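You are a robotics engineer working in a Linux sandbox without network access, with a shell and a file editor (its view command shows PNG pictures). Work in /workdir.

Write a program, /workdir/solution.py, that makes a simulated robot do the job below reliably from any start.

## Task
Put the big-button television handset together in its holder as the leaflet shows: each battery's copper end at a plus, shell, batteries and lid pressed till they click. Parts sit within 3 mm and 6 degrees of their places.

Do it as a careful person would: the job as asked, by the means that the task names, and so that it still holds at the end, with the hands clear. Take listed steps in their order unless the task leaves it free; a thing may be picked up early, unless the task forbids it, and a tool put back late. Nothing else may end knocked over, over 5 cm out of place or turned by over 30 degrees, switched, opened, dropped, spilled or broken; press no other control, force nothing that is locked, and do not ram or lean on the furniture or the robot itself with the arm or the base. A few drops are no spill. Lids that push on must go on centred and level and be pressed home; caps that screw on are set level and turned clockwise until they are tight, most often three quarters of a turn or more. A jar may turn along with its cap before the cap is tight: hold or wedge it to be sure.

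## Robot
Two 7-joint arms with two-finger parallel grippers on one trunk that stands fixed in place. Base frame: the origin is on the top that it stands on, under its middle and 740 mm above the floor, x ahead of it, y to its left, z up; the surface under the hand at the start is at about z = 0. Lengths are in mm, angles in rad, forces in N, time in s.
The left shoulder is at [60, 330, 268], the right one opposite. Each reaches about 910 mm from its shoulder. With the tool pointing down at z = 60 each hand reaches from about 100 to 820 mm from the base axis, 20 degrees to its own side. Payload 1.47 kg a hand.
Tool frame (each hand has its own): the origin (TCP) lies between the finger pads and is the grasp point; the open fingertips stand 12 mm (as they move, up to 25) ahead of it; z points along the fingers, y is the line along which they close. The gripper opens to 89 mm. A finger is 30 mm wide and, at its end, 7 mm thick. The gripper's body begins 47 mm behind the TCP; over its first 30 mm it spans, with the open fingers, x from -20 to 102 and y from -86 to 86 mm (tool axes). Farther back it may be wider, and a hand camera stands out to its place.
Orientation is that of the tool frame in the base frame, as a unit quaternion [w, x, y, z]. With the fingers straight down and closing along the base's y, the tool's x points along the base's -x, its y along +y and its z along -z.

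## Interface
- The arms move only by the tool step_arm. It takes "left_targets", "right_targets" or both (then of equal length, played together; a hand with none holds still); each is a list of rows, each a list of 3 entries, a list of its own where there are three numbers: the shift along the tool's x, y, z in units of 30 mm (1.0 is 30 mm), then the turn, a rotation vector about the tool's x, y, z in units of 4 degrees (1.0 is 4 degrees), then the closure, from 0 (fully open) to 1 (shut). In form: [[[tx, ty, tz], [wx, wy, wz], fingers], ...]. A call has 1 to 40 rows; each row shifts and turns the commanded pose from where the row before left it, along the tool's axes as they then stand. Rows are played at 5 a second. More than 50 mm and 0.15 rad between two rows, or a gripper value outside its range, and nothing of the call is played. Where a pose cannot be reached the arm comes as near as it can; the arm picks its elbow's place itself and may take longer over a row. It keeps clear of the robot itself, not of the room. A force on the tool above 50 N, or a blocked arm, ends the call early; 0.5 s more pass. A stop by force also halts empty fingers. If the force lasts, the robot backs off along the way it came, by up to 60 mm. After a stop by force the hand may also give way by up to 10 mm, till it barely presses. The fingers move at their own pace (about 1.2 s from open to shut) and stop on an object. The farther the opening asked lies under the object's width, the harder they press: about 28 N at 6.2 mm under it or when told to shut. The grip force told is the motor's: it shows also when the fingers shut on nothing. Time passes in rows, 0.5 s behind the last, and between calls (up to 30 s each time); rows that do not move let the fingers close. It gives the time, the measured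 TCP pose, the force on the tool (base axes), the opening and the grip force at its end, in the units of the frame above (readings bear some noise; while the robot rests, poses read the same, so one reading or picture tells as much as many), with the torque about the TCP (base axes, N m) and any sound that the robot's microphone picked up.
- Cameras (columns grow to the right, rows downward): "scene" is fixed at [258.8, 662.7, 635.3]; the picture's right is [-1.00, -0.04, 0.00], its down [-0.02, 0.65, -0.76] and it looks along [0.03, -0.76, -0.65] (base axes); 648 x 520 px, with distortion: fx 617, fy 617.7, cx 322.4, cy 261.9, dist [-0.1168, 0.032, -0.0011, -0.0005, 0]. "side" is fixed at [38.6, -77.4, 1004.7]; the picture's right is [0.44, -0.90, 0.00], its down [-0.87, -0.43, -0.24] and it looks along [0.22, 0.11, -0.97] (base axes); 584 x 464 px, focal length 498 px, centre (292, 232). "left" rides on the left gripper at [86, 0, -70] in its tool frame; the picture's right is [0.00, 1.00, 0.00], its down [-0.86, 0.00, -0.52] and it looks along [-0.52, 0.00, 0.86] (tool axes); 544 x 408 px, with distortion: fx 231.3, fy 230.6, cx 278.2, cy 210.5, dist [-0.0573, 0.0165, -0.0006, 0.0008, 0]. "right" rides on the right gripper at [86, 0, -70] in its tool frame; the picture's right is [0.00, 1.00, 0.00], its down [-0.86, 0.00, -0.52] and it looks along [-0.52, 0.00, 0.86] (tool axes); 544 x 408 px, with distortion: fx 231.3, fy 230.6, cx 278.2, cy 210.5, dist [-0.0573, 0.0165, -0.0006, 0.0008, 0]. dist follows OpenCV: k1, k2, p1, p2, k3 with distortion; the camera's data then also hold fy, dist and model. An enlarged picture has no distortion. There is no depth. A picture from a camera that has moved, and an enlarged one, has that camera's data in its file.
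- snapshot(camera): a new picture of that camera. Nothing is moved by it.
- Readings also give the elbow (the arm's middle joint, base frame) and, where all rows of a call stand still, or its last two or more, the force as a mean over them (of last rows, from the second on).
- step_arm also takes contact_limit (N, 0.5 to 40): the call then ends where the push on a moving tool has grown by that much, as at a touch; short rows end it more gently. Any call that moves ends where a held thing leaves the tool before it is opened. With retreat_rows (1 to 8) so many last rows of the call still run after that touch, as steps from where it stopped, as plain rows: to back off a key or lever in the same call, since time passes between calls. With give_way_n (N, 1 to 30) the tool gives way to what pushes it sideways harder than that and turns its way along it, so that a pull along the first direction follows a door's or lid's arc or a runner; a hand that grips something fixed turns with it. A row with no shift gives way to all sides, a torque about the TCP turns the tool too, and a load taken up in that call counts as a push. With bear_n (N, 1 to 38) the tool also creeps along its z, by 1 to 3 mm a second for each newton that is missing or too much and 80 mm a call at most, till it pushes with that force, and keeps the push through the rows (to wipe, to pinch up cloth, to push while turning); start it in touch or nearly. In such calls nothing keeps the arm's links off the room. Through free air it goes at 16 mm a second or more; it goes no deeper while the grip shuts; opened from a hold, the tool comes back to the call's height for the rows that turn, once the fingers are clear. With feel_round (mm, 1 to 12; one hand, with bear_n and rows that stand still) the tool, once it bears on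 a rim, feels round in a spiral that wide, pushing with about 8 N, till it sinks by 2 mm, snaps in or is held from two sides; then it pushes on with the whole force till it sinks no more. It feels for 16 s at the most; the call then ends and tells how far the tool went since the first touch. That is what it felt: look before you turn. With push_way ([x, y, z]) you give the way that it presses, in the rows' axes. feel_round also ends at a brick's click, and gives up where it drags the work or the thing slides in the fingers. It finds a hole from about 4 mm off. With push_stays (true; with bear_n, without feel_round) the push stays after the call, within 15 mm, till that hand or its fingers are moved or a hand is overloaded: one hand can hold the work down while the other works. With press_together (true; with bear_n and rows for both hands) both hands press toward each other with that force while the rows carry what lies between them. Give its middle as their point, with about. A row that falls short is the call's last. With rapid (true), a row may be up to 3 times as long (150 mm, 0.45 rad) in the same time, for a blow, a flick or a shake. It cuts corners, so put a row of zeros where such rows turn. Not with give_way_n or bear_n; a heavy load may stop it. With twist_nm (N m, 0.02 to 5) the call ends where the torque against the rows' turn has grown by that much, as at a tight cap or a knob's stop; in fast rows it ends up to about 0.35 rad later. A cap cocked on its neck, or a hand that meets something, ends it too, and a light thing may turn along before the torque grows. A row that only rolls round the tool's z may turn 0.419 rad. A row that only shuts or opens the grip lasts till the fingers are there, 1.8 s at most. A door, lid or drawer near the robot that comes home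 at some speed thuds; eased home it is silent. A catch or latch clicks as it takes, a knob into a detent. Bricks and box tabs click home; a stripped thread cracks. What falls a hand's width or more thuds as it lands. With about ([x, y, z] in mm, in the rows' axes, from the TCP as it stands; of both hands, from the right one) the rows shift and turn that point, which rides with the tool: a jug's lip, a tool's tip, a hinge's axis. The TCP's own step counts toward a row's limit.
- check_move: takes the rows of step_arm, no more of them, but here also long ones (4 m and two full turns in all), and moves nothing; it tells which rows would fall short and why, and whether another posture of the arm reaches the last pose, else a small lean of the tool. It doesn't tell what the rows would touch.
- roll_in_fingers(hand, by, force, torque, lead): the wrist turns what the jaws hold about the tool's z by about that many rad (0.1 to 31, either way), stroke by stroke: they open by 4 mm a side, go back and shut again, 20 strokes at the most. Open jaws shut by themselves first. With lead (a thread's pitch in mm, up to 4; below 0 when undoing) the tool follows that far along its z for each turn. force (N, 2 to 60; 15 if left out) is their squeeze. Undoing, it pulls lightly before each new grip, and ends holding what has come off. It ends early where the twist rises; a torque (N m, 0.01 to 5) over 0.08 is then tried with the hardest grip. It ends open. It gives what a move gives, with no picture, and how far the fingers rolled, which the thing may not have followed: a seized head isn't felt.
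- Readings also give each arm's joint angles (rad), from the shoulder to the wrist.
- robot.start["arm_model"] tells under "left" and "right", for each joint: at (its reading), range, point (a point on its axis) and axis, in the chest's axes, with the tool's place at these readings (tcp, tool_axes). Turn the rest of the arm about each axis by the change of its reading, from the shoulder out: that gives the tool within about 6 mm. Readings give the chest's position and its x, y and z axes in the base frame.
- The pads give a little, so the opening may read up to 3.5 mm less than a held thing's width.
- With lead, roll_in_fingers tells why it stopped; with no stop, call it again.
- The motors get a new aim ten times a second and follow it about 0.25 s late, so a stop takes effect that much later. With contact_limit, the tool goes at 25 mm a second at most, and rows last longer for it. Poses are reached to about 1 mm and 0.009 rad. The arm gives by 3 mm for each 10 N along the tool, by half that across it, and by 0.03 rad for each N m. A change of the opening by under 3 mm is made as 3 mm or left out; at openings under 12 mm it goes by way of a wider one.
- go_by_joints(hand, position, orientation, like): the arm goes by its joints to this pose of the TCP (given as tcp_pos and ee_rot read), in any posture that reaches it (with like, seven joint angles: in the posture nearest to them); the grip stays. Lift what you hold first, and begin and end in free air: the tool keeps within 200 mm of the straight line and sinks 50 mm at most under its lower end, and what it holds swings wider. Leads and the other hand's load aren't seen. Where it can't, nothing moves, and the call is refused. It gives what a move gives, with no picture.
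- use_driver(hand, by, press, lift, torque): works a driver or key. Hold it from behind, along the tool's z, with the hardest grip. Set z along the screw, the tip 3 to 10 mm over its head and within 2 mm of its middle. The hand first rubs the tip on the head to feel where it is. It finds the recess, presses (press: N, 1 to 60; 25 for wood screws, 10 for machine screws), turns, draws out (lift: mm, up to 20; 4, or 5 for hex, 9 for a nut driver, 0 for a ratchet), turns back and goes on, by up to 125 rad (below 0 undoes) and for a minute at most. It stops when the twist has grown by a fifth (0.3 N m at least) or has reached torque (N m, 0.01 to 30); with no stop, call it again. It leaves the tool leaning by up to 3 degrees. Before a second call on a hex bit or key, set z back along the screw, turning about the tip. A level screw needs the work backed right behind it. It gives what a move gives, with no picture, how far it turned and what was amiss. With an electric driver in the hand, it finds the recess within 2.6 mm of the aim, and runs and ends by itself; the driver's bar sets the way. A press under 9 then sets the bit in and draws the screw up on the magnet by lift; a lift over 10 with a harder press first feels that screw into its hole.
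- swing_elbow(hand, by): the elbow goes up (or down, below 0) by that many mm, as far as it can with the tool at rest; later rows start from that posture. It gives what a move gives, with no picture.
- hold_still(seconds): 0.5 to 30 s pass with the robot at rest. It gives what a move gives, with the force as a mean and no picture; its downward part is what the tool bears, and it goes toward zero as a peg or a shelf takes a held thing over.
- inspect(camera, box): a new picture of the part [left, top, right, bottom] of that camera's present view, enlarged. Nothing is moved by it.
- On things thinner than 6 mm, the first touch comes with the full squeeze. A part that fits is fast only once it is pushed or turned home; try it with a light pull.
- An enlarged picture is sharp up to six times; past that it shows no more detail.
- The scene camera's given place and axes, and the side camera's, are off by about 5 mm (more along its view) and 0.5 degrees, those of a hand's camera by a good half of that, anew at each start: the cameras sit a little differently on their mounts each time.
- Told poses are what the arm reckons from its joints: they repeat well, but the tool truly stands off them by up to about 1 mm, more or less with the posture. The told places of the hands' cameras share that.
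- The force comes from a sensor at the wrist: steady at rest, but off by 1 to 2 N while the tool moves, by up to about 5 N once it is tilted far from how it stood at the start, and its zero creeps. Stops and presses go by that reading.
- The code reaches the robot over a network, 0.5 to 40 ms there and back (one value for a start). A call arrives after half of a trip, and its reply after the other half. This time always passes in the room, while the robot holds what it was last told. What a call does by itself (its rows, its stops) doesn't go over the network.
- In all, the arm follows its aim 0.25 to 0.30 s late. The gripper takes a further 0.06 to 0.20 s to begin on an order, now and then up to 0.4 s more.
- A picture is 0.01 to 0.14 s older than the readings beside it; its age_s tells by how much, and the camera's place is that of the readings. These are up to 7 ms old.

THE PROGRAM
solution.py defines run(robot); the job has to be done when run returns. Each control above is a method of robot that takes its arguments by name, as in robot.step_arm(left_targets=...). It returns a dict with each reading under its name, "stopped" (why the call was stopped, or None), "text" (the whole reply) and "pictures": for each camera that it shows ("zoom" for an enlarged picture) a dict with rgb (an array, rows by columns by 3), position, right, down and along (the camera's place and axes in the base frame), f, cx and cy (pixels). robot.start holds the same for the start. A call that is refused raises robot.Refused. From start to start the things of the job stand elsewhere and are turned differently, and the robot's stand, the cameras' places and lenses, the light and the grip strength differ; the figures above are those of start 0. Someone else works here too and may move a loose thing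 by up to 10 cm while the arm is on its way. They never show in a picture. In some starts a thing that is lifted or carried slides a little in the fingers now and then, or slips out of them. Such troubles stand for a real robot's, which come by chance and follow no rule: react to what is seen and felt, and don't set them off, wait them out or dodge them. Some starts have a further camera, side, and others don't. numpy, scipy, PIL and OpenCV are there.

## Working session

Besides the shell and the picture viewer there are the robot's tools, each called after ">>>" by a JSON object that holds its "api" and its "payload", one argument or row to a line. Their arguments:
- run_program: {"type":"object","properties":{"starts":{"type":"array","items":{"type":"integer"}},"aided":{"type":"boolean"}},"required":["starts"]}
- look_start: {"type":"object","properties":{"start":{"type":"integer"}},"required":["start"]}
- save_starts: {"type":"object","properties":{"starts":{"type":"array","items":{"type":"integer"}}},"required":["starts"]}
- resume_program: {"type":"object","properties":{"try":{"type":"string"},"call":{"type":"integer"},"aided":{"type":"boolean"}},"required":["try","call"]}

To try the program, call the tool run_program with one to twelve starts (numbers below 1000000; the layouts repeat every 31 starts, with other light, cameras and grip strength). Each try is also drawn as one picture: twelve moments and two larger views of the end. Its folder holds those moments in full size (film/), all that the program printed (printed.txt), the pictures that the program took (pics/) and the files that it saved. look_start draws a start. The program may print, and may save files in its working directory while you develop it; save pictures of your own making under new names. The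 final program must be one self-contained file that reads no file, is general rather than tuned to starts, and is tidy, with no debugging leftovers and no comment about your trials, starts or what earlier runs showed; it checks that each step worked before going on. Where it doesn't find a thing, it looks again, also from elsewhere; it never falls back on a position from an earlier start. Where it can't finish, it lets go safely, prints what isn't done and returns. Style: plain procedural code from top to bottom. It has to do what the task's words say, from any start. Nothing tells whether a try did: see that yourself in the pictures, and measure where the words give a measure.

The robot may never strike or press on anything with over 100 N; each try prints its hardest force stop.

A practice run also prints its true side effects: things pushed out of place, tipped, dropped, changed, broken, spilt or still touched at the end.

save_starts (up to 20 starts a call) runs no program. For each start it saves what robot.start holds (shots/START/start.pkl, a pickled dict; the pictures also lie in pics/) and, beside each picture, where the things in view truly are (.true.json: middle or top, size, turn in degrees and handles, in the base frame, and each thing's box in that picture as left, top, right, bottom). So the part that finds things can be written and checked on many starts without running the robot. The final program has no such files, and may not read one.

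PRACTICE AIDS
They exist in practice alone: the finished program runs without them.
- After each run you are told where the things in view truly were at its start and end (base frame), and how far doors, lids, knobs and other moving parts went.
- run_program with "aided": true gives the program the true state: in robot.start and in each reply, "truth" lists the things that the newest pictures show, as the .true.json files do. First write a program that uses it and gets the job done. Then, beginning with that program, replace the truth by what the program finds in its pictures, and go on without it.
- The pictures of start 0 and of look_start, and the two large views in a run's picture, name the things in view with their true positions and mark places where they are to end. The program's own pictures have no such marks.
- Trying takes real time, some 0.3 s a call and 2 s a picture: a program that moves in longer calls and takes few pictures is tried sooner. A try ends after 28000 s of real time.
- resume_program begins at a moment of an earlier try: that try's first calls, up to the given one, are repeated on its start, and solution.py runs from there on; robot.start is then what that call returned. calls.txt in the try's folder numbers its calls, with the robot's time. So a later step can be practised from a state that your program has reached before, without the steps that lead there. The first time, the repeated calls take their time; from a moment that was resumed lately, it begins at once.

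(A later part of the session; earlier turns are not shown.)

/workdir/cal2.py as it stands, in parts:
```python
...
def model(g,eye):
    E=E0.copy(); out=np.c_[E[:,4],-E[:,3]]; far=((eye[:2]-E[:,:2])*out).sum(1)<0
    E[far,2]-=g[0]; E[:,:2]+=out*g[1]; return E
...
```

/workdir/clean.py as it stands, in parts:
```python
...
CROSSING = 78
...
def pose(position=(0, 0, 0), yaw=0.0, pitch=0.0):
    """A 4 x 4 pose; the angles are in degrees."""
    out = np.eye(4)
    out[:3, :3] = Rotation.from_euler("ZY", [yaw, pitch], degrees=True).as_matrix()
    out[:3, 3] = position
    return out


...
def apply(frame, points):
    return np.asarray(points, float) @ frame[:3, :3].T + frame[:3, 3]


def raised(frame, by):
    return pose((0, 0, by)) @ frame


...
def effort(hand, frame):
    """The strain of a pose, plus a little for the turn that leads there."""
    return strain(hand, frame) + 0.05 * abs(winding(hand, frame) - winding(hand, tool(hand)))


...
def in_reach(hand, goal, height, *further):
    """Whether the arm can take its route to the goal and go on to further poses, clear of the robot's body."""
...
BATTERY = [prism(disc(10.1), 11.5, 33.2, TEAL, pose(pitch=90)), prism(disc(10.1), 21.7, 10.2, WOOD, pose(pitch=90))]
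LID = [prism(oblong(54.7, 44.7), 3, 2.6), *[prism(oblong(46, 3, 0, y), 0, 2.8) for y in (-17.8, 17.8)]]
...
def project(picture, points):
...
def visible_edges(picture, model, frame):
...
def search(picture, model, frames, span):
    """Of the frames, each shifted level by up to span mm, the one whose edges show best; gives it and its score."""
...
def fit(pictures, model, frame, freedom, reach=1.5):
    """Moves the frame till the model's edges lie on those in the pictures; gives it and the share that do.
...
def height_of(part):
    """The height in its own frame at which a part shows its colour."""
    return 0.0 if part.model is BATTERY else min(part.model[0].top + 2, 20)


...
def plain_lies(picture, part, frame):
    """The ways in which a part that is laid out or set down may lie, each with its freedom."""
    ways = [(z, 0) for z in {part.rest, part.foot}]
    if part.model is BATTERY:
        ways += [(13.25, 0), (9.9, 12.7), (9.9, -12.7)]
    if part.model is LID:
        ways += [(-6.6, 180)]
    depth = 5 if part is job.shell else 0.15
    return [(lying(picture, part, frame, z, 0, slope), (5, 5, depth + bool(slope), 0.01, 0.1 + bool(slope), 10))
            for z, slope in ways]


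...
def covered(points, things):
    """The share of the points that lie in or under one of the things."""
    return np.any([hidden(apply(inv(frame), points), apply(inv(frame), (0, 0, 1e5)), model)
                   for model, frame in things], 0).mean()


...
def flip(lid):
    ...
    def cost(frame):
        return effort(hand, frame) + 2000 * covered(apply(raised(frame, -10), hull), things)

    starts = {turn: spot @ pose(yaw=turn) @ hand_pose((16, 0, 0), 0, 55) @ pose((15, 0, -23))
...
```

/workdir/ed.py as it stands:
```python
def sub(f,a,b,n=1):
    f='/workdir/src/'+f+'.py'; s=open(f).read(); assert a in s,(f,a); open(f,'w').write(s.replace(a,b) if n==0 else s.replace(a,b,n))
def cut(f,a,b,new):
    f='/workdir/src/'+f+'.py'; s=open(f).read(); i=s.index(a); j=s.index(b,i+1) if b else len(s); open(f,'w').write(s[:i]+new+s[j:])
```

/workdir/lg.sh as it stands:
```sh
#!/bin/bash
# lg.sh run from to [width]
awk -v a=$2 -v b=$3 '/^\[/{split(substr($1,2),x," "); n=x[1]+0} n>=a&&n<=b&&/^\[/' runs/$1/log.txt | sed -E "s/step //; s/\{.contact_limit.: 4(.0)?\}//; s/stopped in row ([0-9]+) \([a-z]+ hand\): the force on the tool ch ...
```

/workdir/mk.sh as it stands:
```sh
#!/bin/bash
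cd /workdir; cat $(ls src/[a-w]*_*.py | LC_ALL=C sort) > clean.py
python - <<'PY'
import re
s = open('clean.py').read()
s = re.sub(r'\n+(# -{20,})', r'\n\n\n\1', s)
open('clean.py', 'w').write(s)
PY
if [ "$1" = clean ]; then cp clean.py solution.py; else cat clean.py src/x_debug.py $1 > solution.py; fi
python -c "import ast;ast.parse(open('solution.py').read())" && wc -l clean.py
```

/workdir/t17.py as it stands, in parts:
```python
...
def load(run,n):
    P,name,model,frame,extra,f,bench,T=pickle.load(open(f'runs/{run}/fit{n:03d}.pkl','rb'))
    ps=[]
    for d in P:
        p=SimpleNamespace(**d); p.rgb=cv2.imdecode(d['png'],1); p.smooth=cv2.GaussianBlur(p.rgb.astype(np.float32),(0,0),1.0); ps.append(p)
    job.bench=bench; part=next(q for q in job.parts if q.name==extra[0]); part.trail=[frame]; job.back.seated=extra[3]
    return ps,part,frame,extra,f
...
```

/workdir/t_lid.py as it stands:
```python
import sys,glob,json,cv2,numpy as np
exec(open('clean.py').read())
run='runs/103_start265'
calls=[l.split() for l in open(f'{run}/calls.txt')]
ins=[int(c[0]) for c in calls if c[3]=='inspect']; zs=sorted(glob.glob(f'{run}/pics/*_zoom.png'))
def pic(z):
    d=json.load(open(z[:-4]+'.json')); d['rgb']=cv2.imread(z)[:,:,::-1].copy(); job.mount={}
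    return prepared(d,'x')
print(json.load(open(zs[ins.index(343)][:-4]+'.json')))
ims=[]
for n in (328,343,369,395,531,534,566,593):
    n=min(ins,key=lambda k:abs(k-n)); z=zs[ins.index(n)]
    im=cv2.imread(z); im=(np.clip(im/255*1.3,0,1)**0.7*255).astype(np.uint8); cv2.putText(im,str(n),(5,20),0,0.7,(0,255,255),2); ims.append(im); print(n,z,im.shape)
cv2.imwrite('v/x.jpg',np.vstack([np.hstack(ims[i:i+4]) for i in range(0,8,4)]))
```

>>> {"api": "run_program", "payload": {
  "starts": [265,3,8,22,27,181,227,233,240,12]
}}

```text
start 265: the program ran to its end; ended at 768 s after 495 calls; force stops 0; side effects: none; picture: runs/105_start265/film.png
truly, at the start (base frame, mm): round button middle [526.0, -213.0, 8.0], turned 22.0 degrees; rocker button middle [353.0, -247.0, 8.0], turned -101.0 degrees; rocker button middle [435.0, -68.0, 8.0], turned -83.0 degrees; big round button middle [431.0, -232.0, 8.0], turned -40.0 degrees; square button middle [432.0, -144.0, 8.0], turned -3.0 degrees; square button middle [426.0, -302.0, 8.0], turned -175.0 degrees; square button middle [324.0, -182.0, 8.0], turned -128.0 degrees; square button middle [548.0, -181.0, 8.0], turned -31.0 degrees; circuit board middle [638.0, -288.0, 17.0], turned -48.0 degrees; handset back shell middle [438.0, -461.0, 10.0], turned 162.0 degrees; copper-ended battery middle [590.0, -513.0, 5.0], turned -134.0 degrees; copper-ended battery middle [695.0, -521.0, 13.0], turned -32.0 degrees; battery lid middle [729.0, -466.0, 18.0], turned -32.0 degrees; handset front shell middle [562.0, -343.0, 24.0], turned -45.0 degrees; handset leaflet middle [712.0, -135.0, 133.0], turned -47.0 degrees; battery rest middle [702.0, -508.0, 9.0], turned -32.0 degrees
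truly, at the end (base frame, mm): round button middle [622.0, -386.0, 19.0], turned 45.0 degrees; rocker button middle [600.0, -362.0, 19.0], turned -45.0 degrees; rocker button middle [582.0, -380.0, 19.0], turned -44.0 degrees; big round button middle [564.0, -343.0, 19.0], turned -44.0 degrees; square button middle [550.0, -312.0, 19.0], turned -45.0 degrees; square button middle [532.0, -330.0, 19.0], turned -135.0 degrees; square button middle [530.0, -292.0, 19.0], turned -134.0 degrees; square button middle [513.0, -310.0, 19.0], turned -44.0 degrees; circuit board middle [563.0, -342.0, 32.0], turned -45.0 degrees; handset back shell middle [562.0, -342.0, 33.0], turned -45.0 degrees; copper-ended battery middle [523.0, -313.0, 37.0], turned -45.0 degrees; copper-ended battery middle [533.0, -303.0, 37.0], turned 135.0 degrees; battery lid middle [528.0, -308.0, 43.0], turned -45.0 degrees
gras down show gras down down FORCED flip363-371 down lowe down gras down loca flip446-458 down The handset is put together.

start 3: the program ran to its end; ended at 437 s after 339 calls; force stops 0; side effects: none; picture: runs/105_start3/film.png
truly, at the start (base frame, mm): round button middle [452.0, 143.0, 8.0], turned -138.0 degrees; rocker button middle [200.0, 164.0, 8.0], turned 74.0 degrees; rocker button middle [272.0, 175.0, 8.0], turned -100.0 degrees; big round button middle [316.0, 148.0, 8.0], turned -75.0 degrees; square button middle [443.0, 186.0, 8.0], turned -13.0 degrees; square button middle [221.0, 81.0, 8.0], turned 86.0 degrees; square button middle [374.0, 238.0, 8.0], turned -139.0 degrees; square button middle [273.0, 118.0, 8.0], turned -111.0 degrees; circuit board middle [469.0, -42.0, 17.0], turned -89.0 degrees; handset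 back shell middle [152.0, -64.0, 10.0], turned -110.0 degrees; copper-ended battery middle [281.0, -273.0, 12.0], turned 105.0 degrees; copper-ended battery middle [376.0, -307.0, 5.0], turned 151.0 degrees; battery lid middle [390.0, -206.0, 18.0], turned -78.0 degrees; handset front shell middle [355.0, -40.0, 24.0], turned -90.0 degrees; battery rest middle [341.0, -216.0, 9.0], turned -78.0 degrees; handset leaflet middle [618.0, 5.0, 133.0], turned -93.0 degrees
truly, at the end (base frame, mm): round button middle [367.0, -112.0, 19.0], turned -180.0 degrees; rocker button middle [343.0, -80.0, 19.0], turned 90.0 degrees; rocker button middle [368.0, -79.0, 19.0], turned -90.0 degrees; big round button middle [356.0, -41.0, 19.0], turned -89.0 degrees; square button middle [368.0, -9.0, 19.0], turned 0.0 degrees; square button middle [343.0, -10.0, 19.0], turned 91.0 degrees; square button middle [368.0, 18.0, 19.0], turned -180.0 degrees; square button middle [343.0, 18.0, 19.0], turned -89.0 degrees; circuit board middle [356.0, -40.0, 32.0], turned -90.0 degrees; handset back shell middle [355.0, -39.0, 33.0], turned -90.0 degrees; copper-ended battery middle [348.0, 10.0, 37.0], turned -90.0 degrees; copper-ended battery middle [362.0, 10.0, 37.0], turned 90.0 degrees; battery lid middle [355.0, 10.0, 43.0], turned -90.0 degrees; network plug middle [410.0, -523.0, 7.0], turned -90.0 degrees; video lead middle [294.0, -405.0, 3.0]
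down FORCED flip287-295 flip303-311 The handset is put together.

start 8: the program ran to its end; ended at 487 s after 371 calls; force stops 0; side effects: none; picture: runs/105_start8/film.png
truly, at the start (base frame, mm): round button middle [477.0, 231.0, 8.0], turned -91.0 degrees; rocker button middle [221.0, 202.0, 8.0], turned -123.0 degrees; rocker button middle [265.0, 279.0, 8.0], turned -64.0 degrees; big round button middle [242.0, 142.0, 8.0], turned -58.0 degrees; square button middle [426.0, 262.0, 8.0], turned -82.0 degrees; square button middle [284.0, 66.0, 8.0], turned -39.0 degrees; square button middle [397.0, 219.0, 8.0], turned -52.0 degrees; square button middle [318.0, 229.0, 8.0], turned 37.0 degrees; circuit board middle [445.0, 47.0, 17.0], turned -91.0 degrees; handset back shell middle [139.0, 91.0, 10.0], turned -93.0 degrees; copper-ended battery middle [257.0, -49.0, 5.0], turned 151.0 degrees; copper-ended battery middle [363.0, -165.0, 13.0], turned -83.0 degrees; battery lid middle [428.0, -157.0, 18.0], turned -83.0 degrees; handset leaflet middle [607.0, 95.0, 133.0], turned -91.0 degrees; ribbed rest middle [445.0, 47.0, 6.0], turned -91.0 degrees; handset front shell middle [355.0, 60.0, 24.0], turned -90.0 degrees
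truly, at the end (base frame, mm): round button middle [366.0, -14.0, 19.0], turned -88.0 degrees; rocker button middle [342.0, 20.0, 19.0], turned -90.0 degrees; rocker button middle [367.0, 20.0, 19.0], turned -91.0 degrees; big round button middle [355.0, 58.0, 19.0], turned -90.0 degrees; square button middle [368.0, 90.0, 19.0], turned -90.0 degrees; square button middle [342.0, 90.0, 19.0], turned 0.0 degrees; square button middle [368.0, 117.0, 19.0], turned -91.0 degrees; square button middle [342.0, 118.0, 19.0], turned 2.0 degrees; circuit board middle [355.0, 60.0, 32.0], turned -90.0 degrees; handset back shell middle [355.0, 59.0, 33.0], turned -90.0 degrees; copper-ended battery middle [362.0, 108.0, 37.0], turned 90.0 degrees; copper-ended battery middle [348.0, 109.0, 37.0], turned -90.0 degrees; battery lid middle [355.0, 108.0, 44.0], turned -90.0 degrees
down show sits down loca down down FORCED flip336-341 The handset is put together.

start 22: the program ran to its end; ended at 492 s after 354 calls; force stops 0; side effects: none; picture: runs/105_start22/film.png
truly, at the start (base frame, mm): round button middle [573.0, -196.0, 8.0], turned 111.0 degrees; rocker button middle [402.0, -174.0, 8.0], turned 77.0 degrees; rocker button middle [472.0, -197.0, 8.0], turned 162.0 degrees; big round button middle [449.0, -286.0, 8.0], turned 46.0 degrees; square button middle [525.0, -154.0, 8.0], turned -2.0 degrees; square button middle [373.0, -340.0, 8.0], turned -51.0 degrees; square button middle [367.0, -221.0, 8.0], turned -139.0 degrees; square button middle [544.0, -232.0, 8.0], turned 42.0 degrees; circuit board middle [668.0, -300.0, 17.0], turned -48.0 degrees; handset back shell middle [459.0, -531.0, 10.0], turned -36.0 degrees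; copper-ended battery middle [613.0, -609.0, 13.0], turned -50.0 degrees; copper-ended battery middle [687.0, -620.0, 5.0], turned 41.0 degrees; battery lid middle [697.0, -538.0, 18.0], turned -50.0 degrees; handset front shell middle [598.0, -378.0, 24.0], turned -45.0 degrees
truly, at the end (base frame, mm): round button middle [658.0, -423.0, 19.0], turned 45.0 degrees; rocker button middle [618.0, -416.0, 19.0], turned -45.0 degrees; rocker button middle [636.0, -398.0, 19.0], turned 135.0 degrees; big round button middle [600.0, -380.0, 19.0], turned 45.0 degrees; square button middle [586.0, -348.0, 19.0], turned -45.0 degrees; square button middle [568.0, -366.0, 19.0], turned -45.0 degrees; square button middle [566.0, -329.0, 19.0], turned -135.0 degrees; square button middle [548.0, -346.0, 19.0], turned 45.0 degrees; circuit board middle [599.0, -378.0, 32.0], turned -45.0 degrees; handset back shell middle [598.0, -378.0, 33.0], turned -45.0 degrees; copper-ended battery middle [569.0, -339.0, 37.0], turned 135.0 degrees; copper-ended battery middle [559.0, -349.0, 37.0], turned -45.0 degrees; battery lid middle [564.0, -344.0, 43.0], turned -45.0 degrees
gras down FORCED flip292-300 flip307-315 down The handset is put together.

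start 27: the program ran to its end; ended at 636 s after 424 calls; force stops 0; side effects: none; picture: runs/105_start27/film.png
truly, at the start (base frame, mm): round button middle [441.0, 128.0, 8.0], turned -25.0 degrees; rocker button middle [144.0, 117.0, 8.0], turned -87.0 degrees; rocker button middle [395.0, 112.0, 8.0], turned 55.0 degrees; big round button middle [340.0, 110.0, 8.0], turned -72.0 degrees; square button middle [380.0, 201.0, 8.0], turned 133.0 degrees; square button middle [240.0, 107.0, 8.0], turned 15.0 degrees; square button middle [241.0, 177.0, 8.0], turned 25.0 degrees; square button middle [445.0, 84.0, 8.0], turned 108.0 degrees; circuit board middle [459.0, -57.0, 17.0], turned -89.0 degrees; handset back shell middle [173.0, -47.0, 10.0], turned -149.0 degrees; copper-ended battery middle [247.0, -154.0, 5.0], turned 37.0 degrees; copper-ended battery middle [446.0, -285.0, 5.0], turned 178.0 degrees; battery lid middle [359.0, -220.0, 18.0], turned -91.0 degrees; handset front shell middle [355.0, -40.0, 24.0], turned -90.0 degrees; ribbed rest middle [459.0, -57.0, 6.0], turned -89.0 degrees; battery rest middle [309.0, -219.0, 9.0], turned -91.0 degrees
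truly, at the end (base frame, mm): round button middle [366.0, -112.0, 19.0], turned 0.0 degrees; rocker button middle [343.0, -79.0, 19.0], turned -90.0 degrees; rocker button middle [368.0, -79.0, 19.0], turned 90.0 degrees; big round button middle [355.0, -41.0, 19.0], turned -91.0 degrees; square button middle [367.0, -9.0, 19.0], turned 89.0 degrees; square button middle [342.0, -9.0, 19.0], turned 0.0 degrees; square button middle [367.0, 19.0, 19.0], turned 0.0 degrees; square button middle [342.0, 19.0, 19.0], turned 92.0 degrees; circuit board middle [355.0, -39.0, 32.0], turned -90.0 degrees; handset back shell middle [355.0, -39.0, 33.0], turned -90.0 degrees; copper-ended battery middle [348.0, 10.0, 37.0], turned -90.0 degrees; copper-ended battery middle [362.0, 10.0, 37.0], turned 90.0 degrees; battery lid middle [355.0, 10.0, 43.0], turned -90.0 degrees; network plug middle [410.0, -523.0, 7.0], turned -90.0 degrees; video lead middle [294.0, -405.0, 3.0]
down down FORCED flip337-349 down loca flip374-386 down The handset is put together.

start 181: the program ran to its end; ended at 562 s after 400 calls; force stops 0; side effects: none; picture: runs/105_start181/film.png
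truly, at the start (base frame, mm): round button middle [402.0, 153.0, 8.0], turned 38.0 degrees; rocker button middle [167.0, 239.0, 8.0], turned -95.0 degrees; rocker button middle [327.0, 254.0, 8.0], turned -82.0 degrees; big round button middle [204.0, 100.0, 8.0], turned -124.0 degrees; square button middle [448.0, 249.0, 8.0], turned -33.0 degrees; square button middle [108.0, 128.0, 8.0], turned -53.0 degrees; square button middle [250.0, 203.0, 8.0], turned -8.0 degrees; square button middle [326.0, 198.0, 8.0], turned -122.0 degrees; circuit board middle [409.0, 6.0, 17.0], turned -89.0 degrees; handset back shell middle [125.0, -56.0, 10.0], turned -98.0 degrees; copper-ended battery middle [211.0, -236.0, 5.0], turned 133.0 degrees; copper-ended battery middle [340.0, -163.0, 13.0], turned -80.0 degrees; battery lid middle [389.0, -162.0, 18.0], turned -82.0 degrees; handset leaflet middle [569.0, 6.0, 133.0], turned -88.0 degrees; battery rest middle [340.0, -168.0, 9.0], turned -82.0 degrees; router middle [524.0, -288.0, 80.0], turned -90.0 degrees
truly, at the end (base frame, mm): round button middle [317.0, -63.0, 19.0], turned 1.0 degrees; rocker button middle [318.0, -30.0, 19.0], turned -90.0 degrees; rocker button middle [293.0, -30.0, 19.0], turned -90.0 degrees; big round button middle [306.0, 8.0, 19.0], turned -91.0 degrees; square button middle [318.0, 40.0, 19.0], turned -1.0 degrees; square button middle [293.0, 40.0, 19.0], turned 0.0 degrees; square button middle [318.0, 68.0, 19.0], turned 0.0 degrees; square button middle [293.0, 68.0, 19.0], turned 180.0 degrees; circuit board middle [306.0, 10.0, 32.0], turned -90.0 degrees; handset back shell middle [306.0, 10.0, 33.0], turned -90.0 degrees; copper-ended battery middle [298.0, 59.0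, 37.0], turned -90.0 degrees; copper-ended battery middle [313.0, 59.0, 37.0], turned 90.0 degrees; battery lid middle [305.0, 59.0, 43.0], turned -90.0 degrees
down sits down loca down FORCED flip371-372 The handset is put together.

start 227: the program ran to its end; ended at 564 s after 398 calls; force stops 0; side effects: none; picture: runs/105_start227/film.png
truly, at the start (base frame, mm): round button middle [347.0, 118.0, 8.0], turned -114.0 degrees; rocker button middle [223.0, 160.0, 8.0], turned -161.0 degrees; rocker button middle [434.0, 253.0, 8.0], turned 134.0 degrees; big round button middle [288.0, 128.0, 8.0], turned -87.0 degrees; square button middle [443.0, 201.0, 8.0], turned 90.0 degrees; square button middle [287.0, 86.0, 8.0], turned 41.0 degrees; square button middle [343.0, 260.0, 8.0], turned -17.0 degrees; square button middle [370.0, 162.0, 8.0], turned 175.0 degrees; circuit board middle [449.0, -57.0, 17.0], turned -95.0 degrees; handset back shell middle [216.0, -51.0, 10.0], turned -63.0 degrees; copper-ended battery middle [263.0, -238.0, 13.0], turned -96.0 degrees; copper-ended battery middle [312.0, -180.0, 5.0], turned -166.0 degrees; battery lid middle [372.0, -249.0, 18.0], turned -96.0 degrees; handset front shell middle [355.0, -40.0, 24.0], turned -90.0 degrees; ribbed rest middle [449.0, -57.0, 6.0], turned -95.0 degrees; handset leaflet middle [609.0, -56.0, 133.0], turned -90.0 degrees
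truly, at the end (base frame, mm): round button middle [366.0, -114.0, 19.0], turned -90.0 degrees; rocker button middle [367.0, -81.0, 19.0], turned -90.0 degrees; rocker button middle [342.0, -81.0, 19.0], turned 89.0 degrees; big round button middle [355.0, -42.0, 19.0], turned -91.0 degrees; square button middle [368.0, -10.0, 19.0], turned 90.0 degrees; square button middle [343.0, -10.0, 19.0], turned 1.0 degrees; square button middle [368.0, 18.0, 19.0], turned -90.0 degrees; square button middle [343.0, 17.0, 19.0], turned 179.0 degrees; circuit board middle [355.0, -41.0, 32.0], turned -90.0 degrees; handset back shell middle [355.0, -40.0, 33.0], turned -90.0 degrees; copper-ended battery middle [363.0, 8.0, 37.0], turned 90.0 degrees; copper-ended battery middle [349.0, 9.0, 37.0], turned -91.0 degrees; battery lid middle [356.0, 8.0, 43.0], turned 90.0 degrees; network plug middle [410.0, -523.0, 7.0], turned -90.0 degrees; video lead middle [293.0, -405.0, 3.0]
gras down down FORCED flip334-342 flip349-358 down The handset is put together.

start 233: the program ran to its end; ended at 424 s after 328 calls; force stops 0; side effects: none; picture: runs/105_start233/film.png
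truly, at the start (base frame, mm): round button middle [457.0, 206.0, 8.0], turned -96.0 degrees; rocker button middle [212.0, 255.0, 8.0], turned 118.0 degrees; rocker button middle [449.0, 375.0, 8.0], turned -12.0 degrees; big round button middle [343.0, 259.0, 8.0], turned -73.0 degrees; square button middle [452.0, 285.0, 8.0], turned -159.0 degrees; square button middle [287.0, 237.0, 8.0], turned 150.0 degrees; square button middle [294.0, 275.0, 8.0], turned -137.0 degrees; square button middle [348.0, 204.0, 8.0], turned -72.0 degrees; circuit board middle [459.0, 58.0, 17.0], turned -91.0 degrees; handset back shell middle [214.0, 70.0, 10.0], turned 99.0 degrees; copper-ended battery middle [288.0, -35.0, 5.0], turned -99.0 degrees; copper-ended battery middle [331.0, -123.0, 13.0], turned -88.0 degrees; battery lid middle [395.0, -120.0, 18.0], turned -88.0 degrees; handset leaflet middle [607.0, 115.0, 133.0], turned -92.0 degrees; router middle [574.0, -238.0, 80.0], turned -90.0 degrees; ribbed rest middle [459.0, 58.0, 6.0], turned -91.0 degrees
truly, at the end (base frame, mm): round button middle [367.0, -13.0, 19.0], turned 178.0 degrees; rocker button middle [368.0, 20.0, 19.0], turned 90.0 degrees; rocker button middle [343.0, 20.0, 19.0], turned -90.0 degrees; big round button middle [356.0, 58.0, 19.0], turned -90.0 degrees; square button middle [368.0, 90.0, 19.0], turned 180.0 degrees; square button middle [343.0, 90.0, 19.0], turned 89.0 degrees; square button middle [368.0, 118.0, 19.0], turned -178.0 degrees; square button middle [343.0, 118.0, 19.0], turned -90.0 degrees; circuit board middle [355.0, 60.0, 32.0], turned -90.0 degrees; handset back shell middle [356.0, 60.0, 33.0], turned -90.0 degrees; copper-ended battery middle [348.0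, 109.0, 37.0], turned -89.0 degrees; copper-ended battery middle [363.0, 109.0, 37.0], turned 89.0 degrees; battery lid middle [356.0, 109.0, 43.0], turned -90.0 degrees
down down FORCED flip296-301 The handset is put together.

start 240: the program ran to its end; ended at 602 s after 408 calls; force stops 0; side effects: none; picture: runs/105_start240/film.png
truly, at the start (base frame, mm): round button middle [513.0, -188.0, 8.0], turned 78.0 degrees; rocker button middle [305.0, -398.0, 8.0], turned 174.0 degrees; rocker button middle [488.0, -109.0, 8.0], turned -38.0 degrees; big round button middle [373.0, -303.0, 8.0], turned -65.0 degrees; square button middle [355.0, -161.0, 8.0], turned 94.0 degrees; square button middle [361.0, -357.0, 8.0], turned -175.0 degrees; square button middle [318.0, -312.0, 8.0], turned -2.0 degrees; square button middle [446.0, -181.0, 8.0], turned -32.0 degrees; circuit board middle [651.0, -276.0, 17.0], turned -47.0 degrees; handset back shell middle [420.0, -479.0, 10.0], turned -156.0 degrees; copper-ended battery middle [560.0, -654.0, 5.0], turned 128.0 degrees; copper-ended battery middle [745.0, -541.0, 5.0], turned 141.0 degrees; battery lid middle [717.0, -445.0, 18.0], turned -49.0 degrees; handset front shell middle [562.0, -343.0, 24.0], turned -45.0 degrees; battery rest middle [679.0, -478.0, 9.0], turned -49.0 degrees; ribbed rest middle [651.0, -276.0, 6.0], turned -47.0 degrees
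truly, at the end (base frame, mm): round button middle [623.0, -387.0, 19.0], turned 45.0 degrees; rocker button middle [601.0, -362.0, 19.0], turned 135.0 degrees; rocker button middle [583.0, -380.0, 19.0], turned -45.0 degrees; big round button middle [565.0, -344.0, 19.0], turned -45.0 degrees; square button middle [551.0, -313.0, 19.0], turned 45.0 degrees; square button middle [532.0, -331.0, 19.0], turned -135.0 degrees; square button middle [531.0, -293.0, 19.0], turned -45.0 degrees; square button middle [513.0, -311.0, 19.0], turned -46.0 degrees; circuit board middle [563.0, -343.0, 32.0], turned -45.0 degrees; handset back shell middle [563.0, -343.0, 33.0], turned -45.0 degrees; copper-ended battery middle [533.0, -303.0, 37.0], turned 135.0 degrees; copper-ended battery middle [523.0, -313.0, 37.0], turned -44.0 degrees; battery lid middle [528.0, -308.0, 43.0], turned -45.0 degrees
loca down FORCED flip282-290 down lowe down down loca flip361-369 The handset is put together.

start 12: the program ran to its end; ended at 687 s after 441 calls; force stops 0; side effects: none; picture: runs/105_start12/film.png
truly, at the start (base frame, mm): round button middle [300.0, 325.0, 8.0], turned 81.0 degrees; rocker button middle [412.0, 204.0, 8.0], turned -167.0 degrees; rocker button middle [195.0, 433.0, 8.0], turned -100.0 degrees; big round button middle [384.0, 302.0, 8.0], turned 17.0 degrees; square button middle [211.0, 367.0, 8.0], turned -85.0 degrees; square button middle [501.0, 387.0, 8.0], turned -108.0 degrees; square button middle [258.0, 269.0, 8.0], turned -164.0 degrees; square button middle [420.0, 359.0, 8.0], turned 19.0 degrees; circuit board middle [315.0, 540.0, 17.0], turned 48.0 degrees; handset back shell middle [619.0, 450.0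, 10.0], turned -177.0 degrees; copper-ended battery middle [624.0, 673.0, 5.0], turned -165.0 degrees; copper-ended battery middle [513.0, 657.0, 13.0], turned 63.0 degrees; battery lid middle [456.0, 687.0, 18.0], turned 63.0 degrees; handset leaflet middle [210.0, 670.0, 133.0], turned 45.0 degrees; ribbed rest middle [315.0, 540.0, 6.0], turned 48.0 degrees; handset front shell middle [414.0, 492.0, 24.0], turned 45.0 degrees
truly, at the end (base frame, mm): round button middle [458.0, 551.0, 19.0], turned 137.0 degrees; rocker button middle [451.0, 511.0, 19.0], turned -135.0 degrees; big round button middle [415.0, 493.0, 19.0], turned 45.0 degrees; square button middle [384.0, 479.0, 19.0], turned -43.0 degrees; square button middle [402.0, 461.0, 19.0], turned -135.0 degrees; square button middle [364.0, 459.0, 19.0], turned -135.0 degrees; square button middle [382.0, 442.0, 19.0], turned 45.0 degrees; circuit board middle [415.0, 492.0, 32.0], turned 45.0 degrees; handset back shell middle [414.0, 492.0, 33.0], turned 45.0 degrees; copper-ended battery middle [385.0, 452.0, 37.0], turned 45.0 degrees; copper-ended battery middle [375.0, 462.0, 37.0], turned -135.0 degrees; battery lid middle [380.0, 457.0, 43.0], turned -135.0 degrees
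sits down down down down down FORCED flip351-360 flip367-376 gras drag down The handset is put together.
```

```bash
cd /workdir; ./lg.sh 105_start8 336 343 170; echo; ./lg.sh 105_start181 370 374 170; echo; ./lg.sh 105_start233 296 303 170; echo; grep -E 'LID|plan battery lid|FAILED' runs/105_start265/log.txt | cut -c1-150; echo;  grep -E 'LID|plan battery lid|FAILED' runs/105_start240/log.txt | cut -c1-150
```

```text
[336 417s] l slide/lift/let_go 4 (40.04,-109.89,56.62 y-173.13 t0.1,0.1) F [-0.4 0.1 0.2] o 52.8 J0.6,-0.0,0.5 
[337 423s] l go/hover 23 (41.24,-120.09,78.02 y-83.20 t55.1,-0.2) F [-0.3 0.1 -0.3] o 68.7 J-0.1,-0.8,1.7 
[338 425s] l slide/lift/change_postur 9 (41.04,-120.69,169.82 y-83.14 t55.1,-0.3) F [-0.6 0. -0.1] o 68.7 J0.2,-0.7,1.3 
[339 426s] go_b l change_posture/straighte 0 (40.74,-119.99,170.12 y-83.40 t55.0,-0.3) F [-0.7 0. 0.1] o 68.7 J0.8,-0.3,0.8 {'hand': 'left', 'position': [235.1, 19.0, 170
[340 428s] swin l straighten/go/hover 0 (40.94,-119.89,170.02 y-83.30 t55.0,-0.2) F [-0.5 0.2 0.2] o 68.7 J1.3,-0.2,0.3 {'hand': 'left', 'by': 300} 
[341 429s] l go/hover 4 (42.53,-129.79,108.42 y-82.99 t55.1,-0.1) F [-0.3 0. -0.1] o 68.7 J1.3,0.0,0.3 
[341 429s] GO FAILED left (43.30,-135.20,60.50 y-83.16 t55.0,0.0) at (42.53,-129.79,108.42 y-82.99 t55.1,-0.1) [ 1.3 0.01 0.29 2.62 -1.13 1.12 2.56]
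[343 432s] l go/look_down 14 (39.84,-123.39,204.02 y-90.25 t0.0,0.2) F [-0.4 0.2 0.5] o 88.7 J1.5,-0.4,-0.4 

[370 510s] l set_opening/let_go/set_d 1 (-40.04,-109.99,22.51 y-83.04 t-0.2,-0.0) F [0.8 0.4 0.2] o 62.6 J0.6,-0.0,0.5 
[371 512s] l slide/lift/let_go 4 (-40.24,-109.79,52.31 y-83.04 t-0.1,-0.0) F [ 0.6 0.2 -0.3] o 62.6 J0.6,-0.2,0.5 
[372 515s] l go/hover 15 (-11.89,-70.25,78.41 y-83.51 t55.1,-0.1) F [1.1 0.3 1.6] o 68.8 J0.7,0.1,0.8 
[372 515s] GO FAILED left (-37.01,-135.80,60.58 y-83.32 t55.0,0.0) at (-11.89,-70.25,78.41 y-83.51 t55.1,-0.1) [ 0.73 0.14 0.82 2.62 -1.28 1.15 2.68]
[374 518s] l go/look_down 12 (-40.58,-81.49,202.71 y-89.78 t-15.1,0.2) F [ 0.5 0.2 -0.1] o 88.9 J1.0,-0.3,-0.1 

[296 365s] l slide/lift/let_go 4 (39.82,-109.96,56.11 y-177.77 t0.0,-0.2) F [0.1 0. 0.3] o 52.8 J1.2,-0.0,-0.1 
[297 370s] l go/hover 23 (40.42,-121.96,77.61 y-87.73 t54.9,0.0) F [ 0.7 -0.4 0.7] o 68.8 J-0.1,-0.7,1.7 
[298 373s] l slide/lift/change_postur 9 (39.62,-121.46,170.11 y-87.58 t54.8,-0.0) F [ 0.7 -0.4 0.6] o 68.8 J0.3,-0.7,1.2 
[299 374s] go_b l change_posture/straighte 0 (40.32,-121.96,169.71 y-87.73 t54.9,0.0) F [ 0.6 -0.5 0.8] o 68.8 J0.7,-0.4,0.8 {'hand': 'left', 'position': [233.3, 20.4, 17
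[300 375s] swin l straighten/go/hover 0 (40.22,-122.06,169.81 y-87.73 t54.9,0.0) F [ 0.5 -0.2 0.8] o 68.8 J0.9,-0.3,0.7 {'hand': 'left', 'by': 300} 
[301 376s] l go/hover 4 (41.61,-130.36,116.11 y-87.73 t55.0,0.0) F [ 0.6 -0.4 1.2] o 68.8 J0.8,-0.1,0.8 
[301 376s] GO FAILED left (40.95,-135.59,60.59 y-87.72 t55.0,0.0) at (41.61,-130.36,116.11 y-87.73 t55.0,0.0) [ 0.82 -0.1 0.75 2.68 -1.15 1.02 2.5 ]
[303 380s] l go/look_down 14 (39.02,-122.85,204.51 y-90.04 t0.2,-0.1) F [0. 0.1 0.2] o 88.8 J1.2,-0.4,-0.1 

[32 25s] fit#23 identify LID 0.96 (204.30,30.32,17.84 y-166.48 t0.0,-0.0) d (-3.10,1.24,0.00 y0.90 t0.0,-0.0)
[242 277s] !!!! FAILED grasp second battery
[276 345s] !!!! FAILED shows_seated second battery
[289 378s] !!!! FAILED grasp second battery
[351 490s] ==== plan battery lid right 180 (0, 0, 0)  (204.30,30.32,17.84 y-166.48 t0.0,-0.0)
[355 494s] fit#142 locate LID 0.93 (204.27,30.48,17.82 y-167.18 t0.0,0.0) d (-0.01,-0.16,-0.02 y-0.70 t0.0,-0.0)
[376 540s] fit#143 identify* LID 0.88 (-123.20,-132.85,4.19 y46.80 t0.2,0.0) d (-6.75,-4.20,-13.65 y0.44 t0.2,0.0)
[380 546s] fit#144 identify* LID 0.81 (-123.38,-132.29,0.44 y46.71 t-0.2,-2.3) d (-0.30,0.52,3.75 y0.10 t-0.0,2.3)
[382 550s] ==== plan battery lid right 180 (-22, -11, 0) TRAIL (-123.38,-132.29,0.44 y46.71 t-0.2,-2.3)
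[393 570s] ==== plan battery lid right 180 (0, 0, 0)  (-120.50,-130.57,3.70 y46.71 t0.0,0.0)
[397 575s] fit#147 locate LID 0.78 (-118.73,-130.22,3.76 y46.64 t0.0,0.0) d (1.47,-1.05,0.06 y-0.06 t0.0,0.0)
[401 583s] fit#148 sits_well LID 0.40 (-48.54,0.19,53.77 y0.25 t0.0,-0.0) d (-0.34,0.28,-0.00 y-0.03 t0.0,-0.0)
[404 600s] !!!! FAILED lower_in battery lid
[406 604s] GO FAILED right (-119.63,-129.61,40.77 y-133.36 t-0.0,0.0) at (-122.04,-128.42,37.74 y-133.91 t-0.3,0.1) [-0.6  -0.06  0.56  2.76  0.08  0.
[416 622s] ==== plan battery lid right 180 (0, 0, 0)  (-120.71,-129.38,3.70 y46.64 t0.0,0.0)
[420 625s] fit#151 locate LID 0.78 (-120.58,-129.57,3.75 y46.64 t0.0,0.0) d (-0.04,-0.22,0.05 y-0.00 t0.0,0.0)
[422 631s] !!!! FAILED grasp battery lid
[428 636s] fit#152 identify* LID 0.72 (-122.92,-131.48,2.78 y47.01 t0.6,-0.0) d (-9.36,-7.64,-15.05 y-0.05 t0.6,-0.0)
[431 642s] fit#153 identify* LID 0.79 (-122.48,-130.83,0.59 y47.09 t-0.1,-2.3) d (-0.79,0.12,2.18 y-0.06 t-0.6,2.3)
[432 642s] ==== plan battery lid right 270 (22, 11, 0) TRAIL (-122.48,-130.83,0.59 y47.09 t-0.1,-2.3)
[442 662s] ==== plan battery lid right 180 (0, 0, 0)  (-120.97,-129.58,3.70 y47.09 t0.0,0.0)
[446 670s] fit#156 locate LID 0.91 (-121.56,-130.10,3.91 y47.03 t0.1,-0.0) d (-0.78,0.08,0.21 y-0.06 t0.1,-0.0)
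[446 670s] !!!! FAILED locate battery lid
[462 704s] fit#157 identify* LID 0.87 (-97.27,-100.46,3.54 y50.28 t-1.2,0.9) d (-6.19,-8.13,-14.30 y0.54 t-1.2,0.9)
[465 709s] fit#158 identify* LID 0.84 (-97.13,-100.11,4.44 y50.64 t-0.1,0.8) d (0.34,0.13,0.91 y0.35 t1.0,-0.2)
[466 709s] ==== plan battery lid right 180 (0, 0, 0) TRAIL (-97.13,-100.11,4.44 y50.64 t-0.1,0.8)
[476 731s] ==== plan battery lid right 180 (0, 0, 0)  (-120.72,-110.21,3.70 y50.64 t0.0,0.0)
[480 736s] fit#161 locate LID 0.84 (-121.91,-110.96,3.81 y50.28 t-0.0,0.0) d (-1.34,0.44,0.11 y-0.36 t-0.0,0.0)
[484 744s] fit#162 sits_well LID 0.70 (-49.21,0.45,53.73 y0.20 t0.1,0.1) d (0.26,0.00,0.02 y0.03 t-0.1,0.0)
[489 750s] fit#163 seen_seated LID 0.73 (-50.34,0.93,43.08 y0.16 t0.0,0.0) d (-0.44,0.61,0.08 y-0.20 t0.0,0.0)

[35 25s] fit#27 identify LID 0.81 (182.19,37.53,17.89 y176.02 t0.0,0.0) d (-3.26,-3.61,-0.00 y-0.62 t0.0,0.0)
[196 202s] !!!! FAILED locate back shell
[270 319s] ==== plan battery lid right 180 (0, 0, 0)  (182.19,37.53,17.89 y176.02 t0.0,0.0)
[274 322s] fit#112 locate LID 0.86 (181.88,37.64,17.93 y176.16 t0.0,-0.0) d (0.32,-0.08,0.04 y0.14 t0.0,0.0)
[294 367s] fit#113 identify* LID 1.08 (35.90,-111.28,5.22 y82.51 t0.1,-0.0) d (-0.91,0.93,-12.67 y-0.47 t0.1,-0.0)
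[297 375s] fit#114 identify* LID 0.75 (32.82,-112.53,5.85 y82.56 t0.1,0.9) d (1.64,2.89,-0.63 y-0.06 t-0.2,-0.9)
[298 375s] ==== plan battery lid right 180 (0, 0, 0) TRAIL (32.82,-112.53,5.85 y82.56 t0.1,0.9)
[308 397s] ==== plan battery lid right 180 (0, 0, 0)  (40.06,-110.04,3.70 y82.56 t0.0,0.0)
[312 403s] fit#117 locate LID 0.68 (39.36,-106.04,3.78 y82.27 t0.0,0.0) d (3.87,1.21,0.08 y-0.29 t0.0,0.0)
[316 413s] fit#118 sits_well LID 0.37 (-48.48,-0.74,53.28 y0.47 t0.3,-0.1) d (-0.04,0.07,-0.00 y0.05 t0.0,0.0)
[319 432s] !!!! FAILED lower_in battery lid
[325 438s] fit#119 seen_seated LID 0.40 (-48.44,-2.03,42.83 y-0.53 t0.0,0.0) d (0.08,-1.48,-0.18 y-0.54 t0.0,0.0)
[336 456s] fit#120 identify* LID 0.71 (-56.13,-13.32,27.20 y178.80 t2.3,14.4) d (1.82,1.82,9.31 y1.25 t2.3,14.4)
[337 456s] fit#121 identify* LID 0.53 (-0.87,-18.22,18.74 y90.52 t2.1,-0.7) d (7.27,-10.25,0.85 y1.59 t2.1,-0.7)
[338 456s] fit#122 identify* LID 0.73 (-53.54,-4.48,42.71 y-1.17 t-1.4,0.9) d (-5.08,-2.50,-1.08 y-0.64 t-1.4,0.9)
[341 469s] fit#123 identify* LID 0.80 (-53.63,-5.25,42.69 y-0.77 t-0.8,3.9) d (-0.07,-0.77,-0.01 y0.47 t0.7,3.0)
[342 469s] ==== plan battery lid right 0 (0, 0, 0) TRAIL (-53.63,-5.25,42.69 y-0.77 t-0.8,3.9)
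[357 503s] ==== plan battery lid right 0 (0, 0, 0)  (-60.32,-109.80,3.70 y-0.77 t0.0,0.0)
[361 506s] fit#126 locate LID 1.12 (-59.86,-109.98,3.73 y-0.99 t-0.0,-0.0) d (0.46,-0.18,0.03 y-0.22 t-0.0,-0.0)
[361 506s] !!!! FAILED locate battery lid
[373 534s] fit#127 identify* LID 0.90 (-72.36,-119.86,5.92 y57.44 t0.2,0.1) d (-0.86,0.22,-11.97 y-1.01 t0.2,0.1)
[376 540s] fit#128 identify* LID 0.79 (-71.97,-120.65,3.84 y57.54 t0.0,-0.0) d (-0.46,-0.76,-2.08 y0.11 t-0.2,-0.1)
[377 540s] ==== plan battery lid right 0 (0, 0, 0)  (-71.97,-120.65,3.84 y57.54 t0.0,-0.0)
[385 558s] fit#131 locate LID 0.99 (-72.00,-120.24,3.89 y57.44 t0.0,0.0) d (0.32,0.25,0.05 y-0.10 t0.0,0.0)
[394 575s] fit#132 sits_well LID 0.45 (-48.75,0.10,53.60 y0.05 t0.0,-0.1) d (0.15,-0.16,0.01 y-0.01 t0.0,0.0)
[401 586s] fit#133 seen_seated LID 0.72 (-47.25,0.27,43.29 y0.28 t0.1,-0.0) d (1.37,-0.02,0.28 y0.30 t0.1,-0.0)
```

```bash
cd /workdir; python - <<'EOF'
from ed import *
sub('e_find','''    return 0.0 if part.model is BATTERY else min(part.model[0].top + 2, 20)''','''    return 0.0 if part.model is BATTERY else 1.7 if part.model is LID else min(part.model[0].top + 2, 20)''')
sub('e_find','ways += [(-6.6, 180)]','ways += [(0, 180)]')
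sub('g_work','''        return effort(hand, frame) + 2000 * covered(apply(raised(frame, -10), hull), things)
''','''        return (effort(hand, frame) + 2000 * covered(apply(raised(frame, -10), hull), things)
                + 1000 * (not in_reach(hand, raised(frame, 35), CROSSING, frame)))
''')
EOF
./mk.sh; timeout 550 python t_lid6.py > t_lid6.txt; wc -l t_lid6.txt; awk '$NF>0.5' t_lid6.txt | tr '\n' ';' | sed 's/_start/_/g; s/.pkl//g'
```

```text
1392 clean.py
350 t_lid6.txt
061_128/fit158 0.47 0.54;104_235/fit006 0.59 0.84;104_235/fit007 0.57 0.94;104_235/fit008 0.74 1.14;104_235/fit009 0.66 0.93;104_235/fit010 0.58 0.92;104_235/fit011 0.62 0.95;104_235/fit012 0.76 1.13;104_235/fit019 0.75 0.54;105_12/fit117 0.79 0.98;105_12/fit118 0.80 0.94;105_12/fit123 0.84 0.53;105_22/fit110 0.80 1.16;105_22/fit111 0.55 0.95;105_22/fit112 0.82 0.51;105_227/fit123 0.73 0.96;105_227/fit124 0.63 1.01;105_240/fit113 1.00 1.07;105_240/fit114 0.66 0.70;105_240/fit120 0.55 0.53;105_240/fit122 0.68 0.57;105_265/fit143 0.78 0.89;105_265/fit144 0.73 0.65;105_265/fit152 0.66 0.99;105_265/fit153 0.87 0.69;105_27/fit125 0.58 0.82;105_27/fit126 0.73 0.76;105_3/fit120 0.97 1.21;105_3/fit121 0.46 0.79;runs/103_265 343 0.48 0.97;runs/103_265 369 0.65 0.78;runs/103_265 395 0.52 0.91;runs/103_265 421 0.64 0.93;runs/103_265 444 0.48 0.55;runs/103_265 467 0.67 0.91;runs/103_265 490 0.54 0.65;runs/103_265 513 0.50 0.71;runs/103_265 531 0.72 0.70;runs/103_265 534 0.68 0.85;runs/103_265 549 0.64 0.84;runs/103_265 593 0.49 1.15;runs/103_265 611 0.67 1.05;runs/105_27 374 0.50 0.62;runs/105_265 397 0.42 0.89;runs/105_265 420 0.49 0.62;runs/105_265 446 0.51 0.91;runs/105_240 312 0.58 0.62;runs/105_240 361 0.55 1.06;runs/063_142 328 0.42 0.56;
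```

```bash
cd /workdir; cat > t_lid7.py <<'EOF'
exec(open('t_lid6.py').read().split("def plain")[0])
ims=[]
for f in ('105_start265/fit144','105_start265/fit153','105_start240/fit114','105_start27/fit126','104_start235/fit013','105_start3/fit121'):
    P,name,model,frame,extra,res,bench,tl=pickle.load(open(f'runs/{f}.pkl','rb'))
    p=P[0]; rgb=cv2.imdecode(p.pop('png'),1); p=SimpleNamespace(**p,rgb=rgb,smooth=cv2.GaussianBlur(rgb.astype(np.float32),(0,0),1.0))
    lie,freedom=plain_lies(p,lid,frame)[2]; middle = pose(apply(lie, (0, 0, height_of(lid))))
    g0,_=search(p,LID,[middle @ pose(yaw=turn) @ inv(middle) @ lie for turn in extra[1]],extra[2]); g,s=fit([p],LID,g0,freedom,2.2)
    g2,s2=fit([p],LID,g,freedom,2.2)
    print(f,np.round(frame[:3,3]-g[:3,3],1),np.round(lie[:3,3]-g[:3,3],1),np.round(g0[:3,3]-g[:3,3],1),round(g[2,3],1),round(s,2),round(s2,2))
    im=(np.clip(p.rgb[:,:,::-1]/255*1.3,0,1)**0.7*255).astype(np.uint8).copy(); im=cv2.resize(im,None,fx=2,fy=2)
    for u in project(p,apply(g,visible_edges(p,LID,g)[0])): cv2.circle(im,tuple(np.round(u*8+2).astype(int).tolist()),5,(0,255,255),-1,cv2.LINE_AA,2)
    ims.append(im[100:700,200:900])
cv2.imwrite('v/x.jpg',np.vstack([np.hstack(ims[:3]),np.hstack(ims[3:])]))
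EOF
python t_lid7.py
```

```text
105_start265/fit144 [-0.2 -1.7  0.5] [-0.2 -2.2 -0.3] [-0.2 -0.1 -0.3] 3.7 0.52 0.52
105_start265/fit153 [-0.8 -0.6 -1.2] [-0.8 -0.2 -0.6] [ 0.2 -0.2 -0.6] 4.0 0.55 0.76
105_start240/fit114 [0.5 0.5 0.8] [ 1.2 -0.4 -0.9] [ 0.2 -0.4 -0.9] 4.3 0.56 0.55
105_start27/fit126 [-0.1  0.2  0.6] [-0.8  0.2 -0.6] [ 0.2  0.2 -0.6] 4.0 0.6 0.6
104_start235/fit013 [ 5.2 -0.2  3.7] [ 0.1 -0.1 -0.3] [ 0.1 -0.1 -0.3] 3.7 0.39 0.75
105_start3/fit121 [-0.6 -0.2  0.8] [-0.2 -0.2 -0.6] [-0.2 -0.2 -0.6] 4.0 0.63 0.63
```

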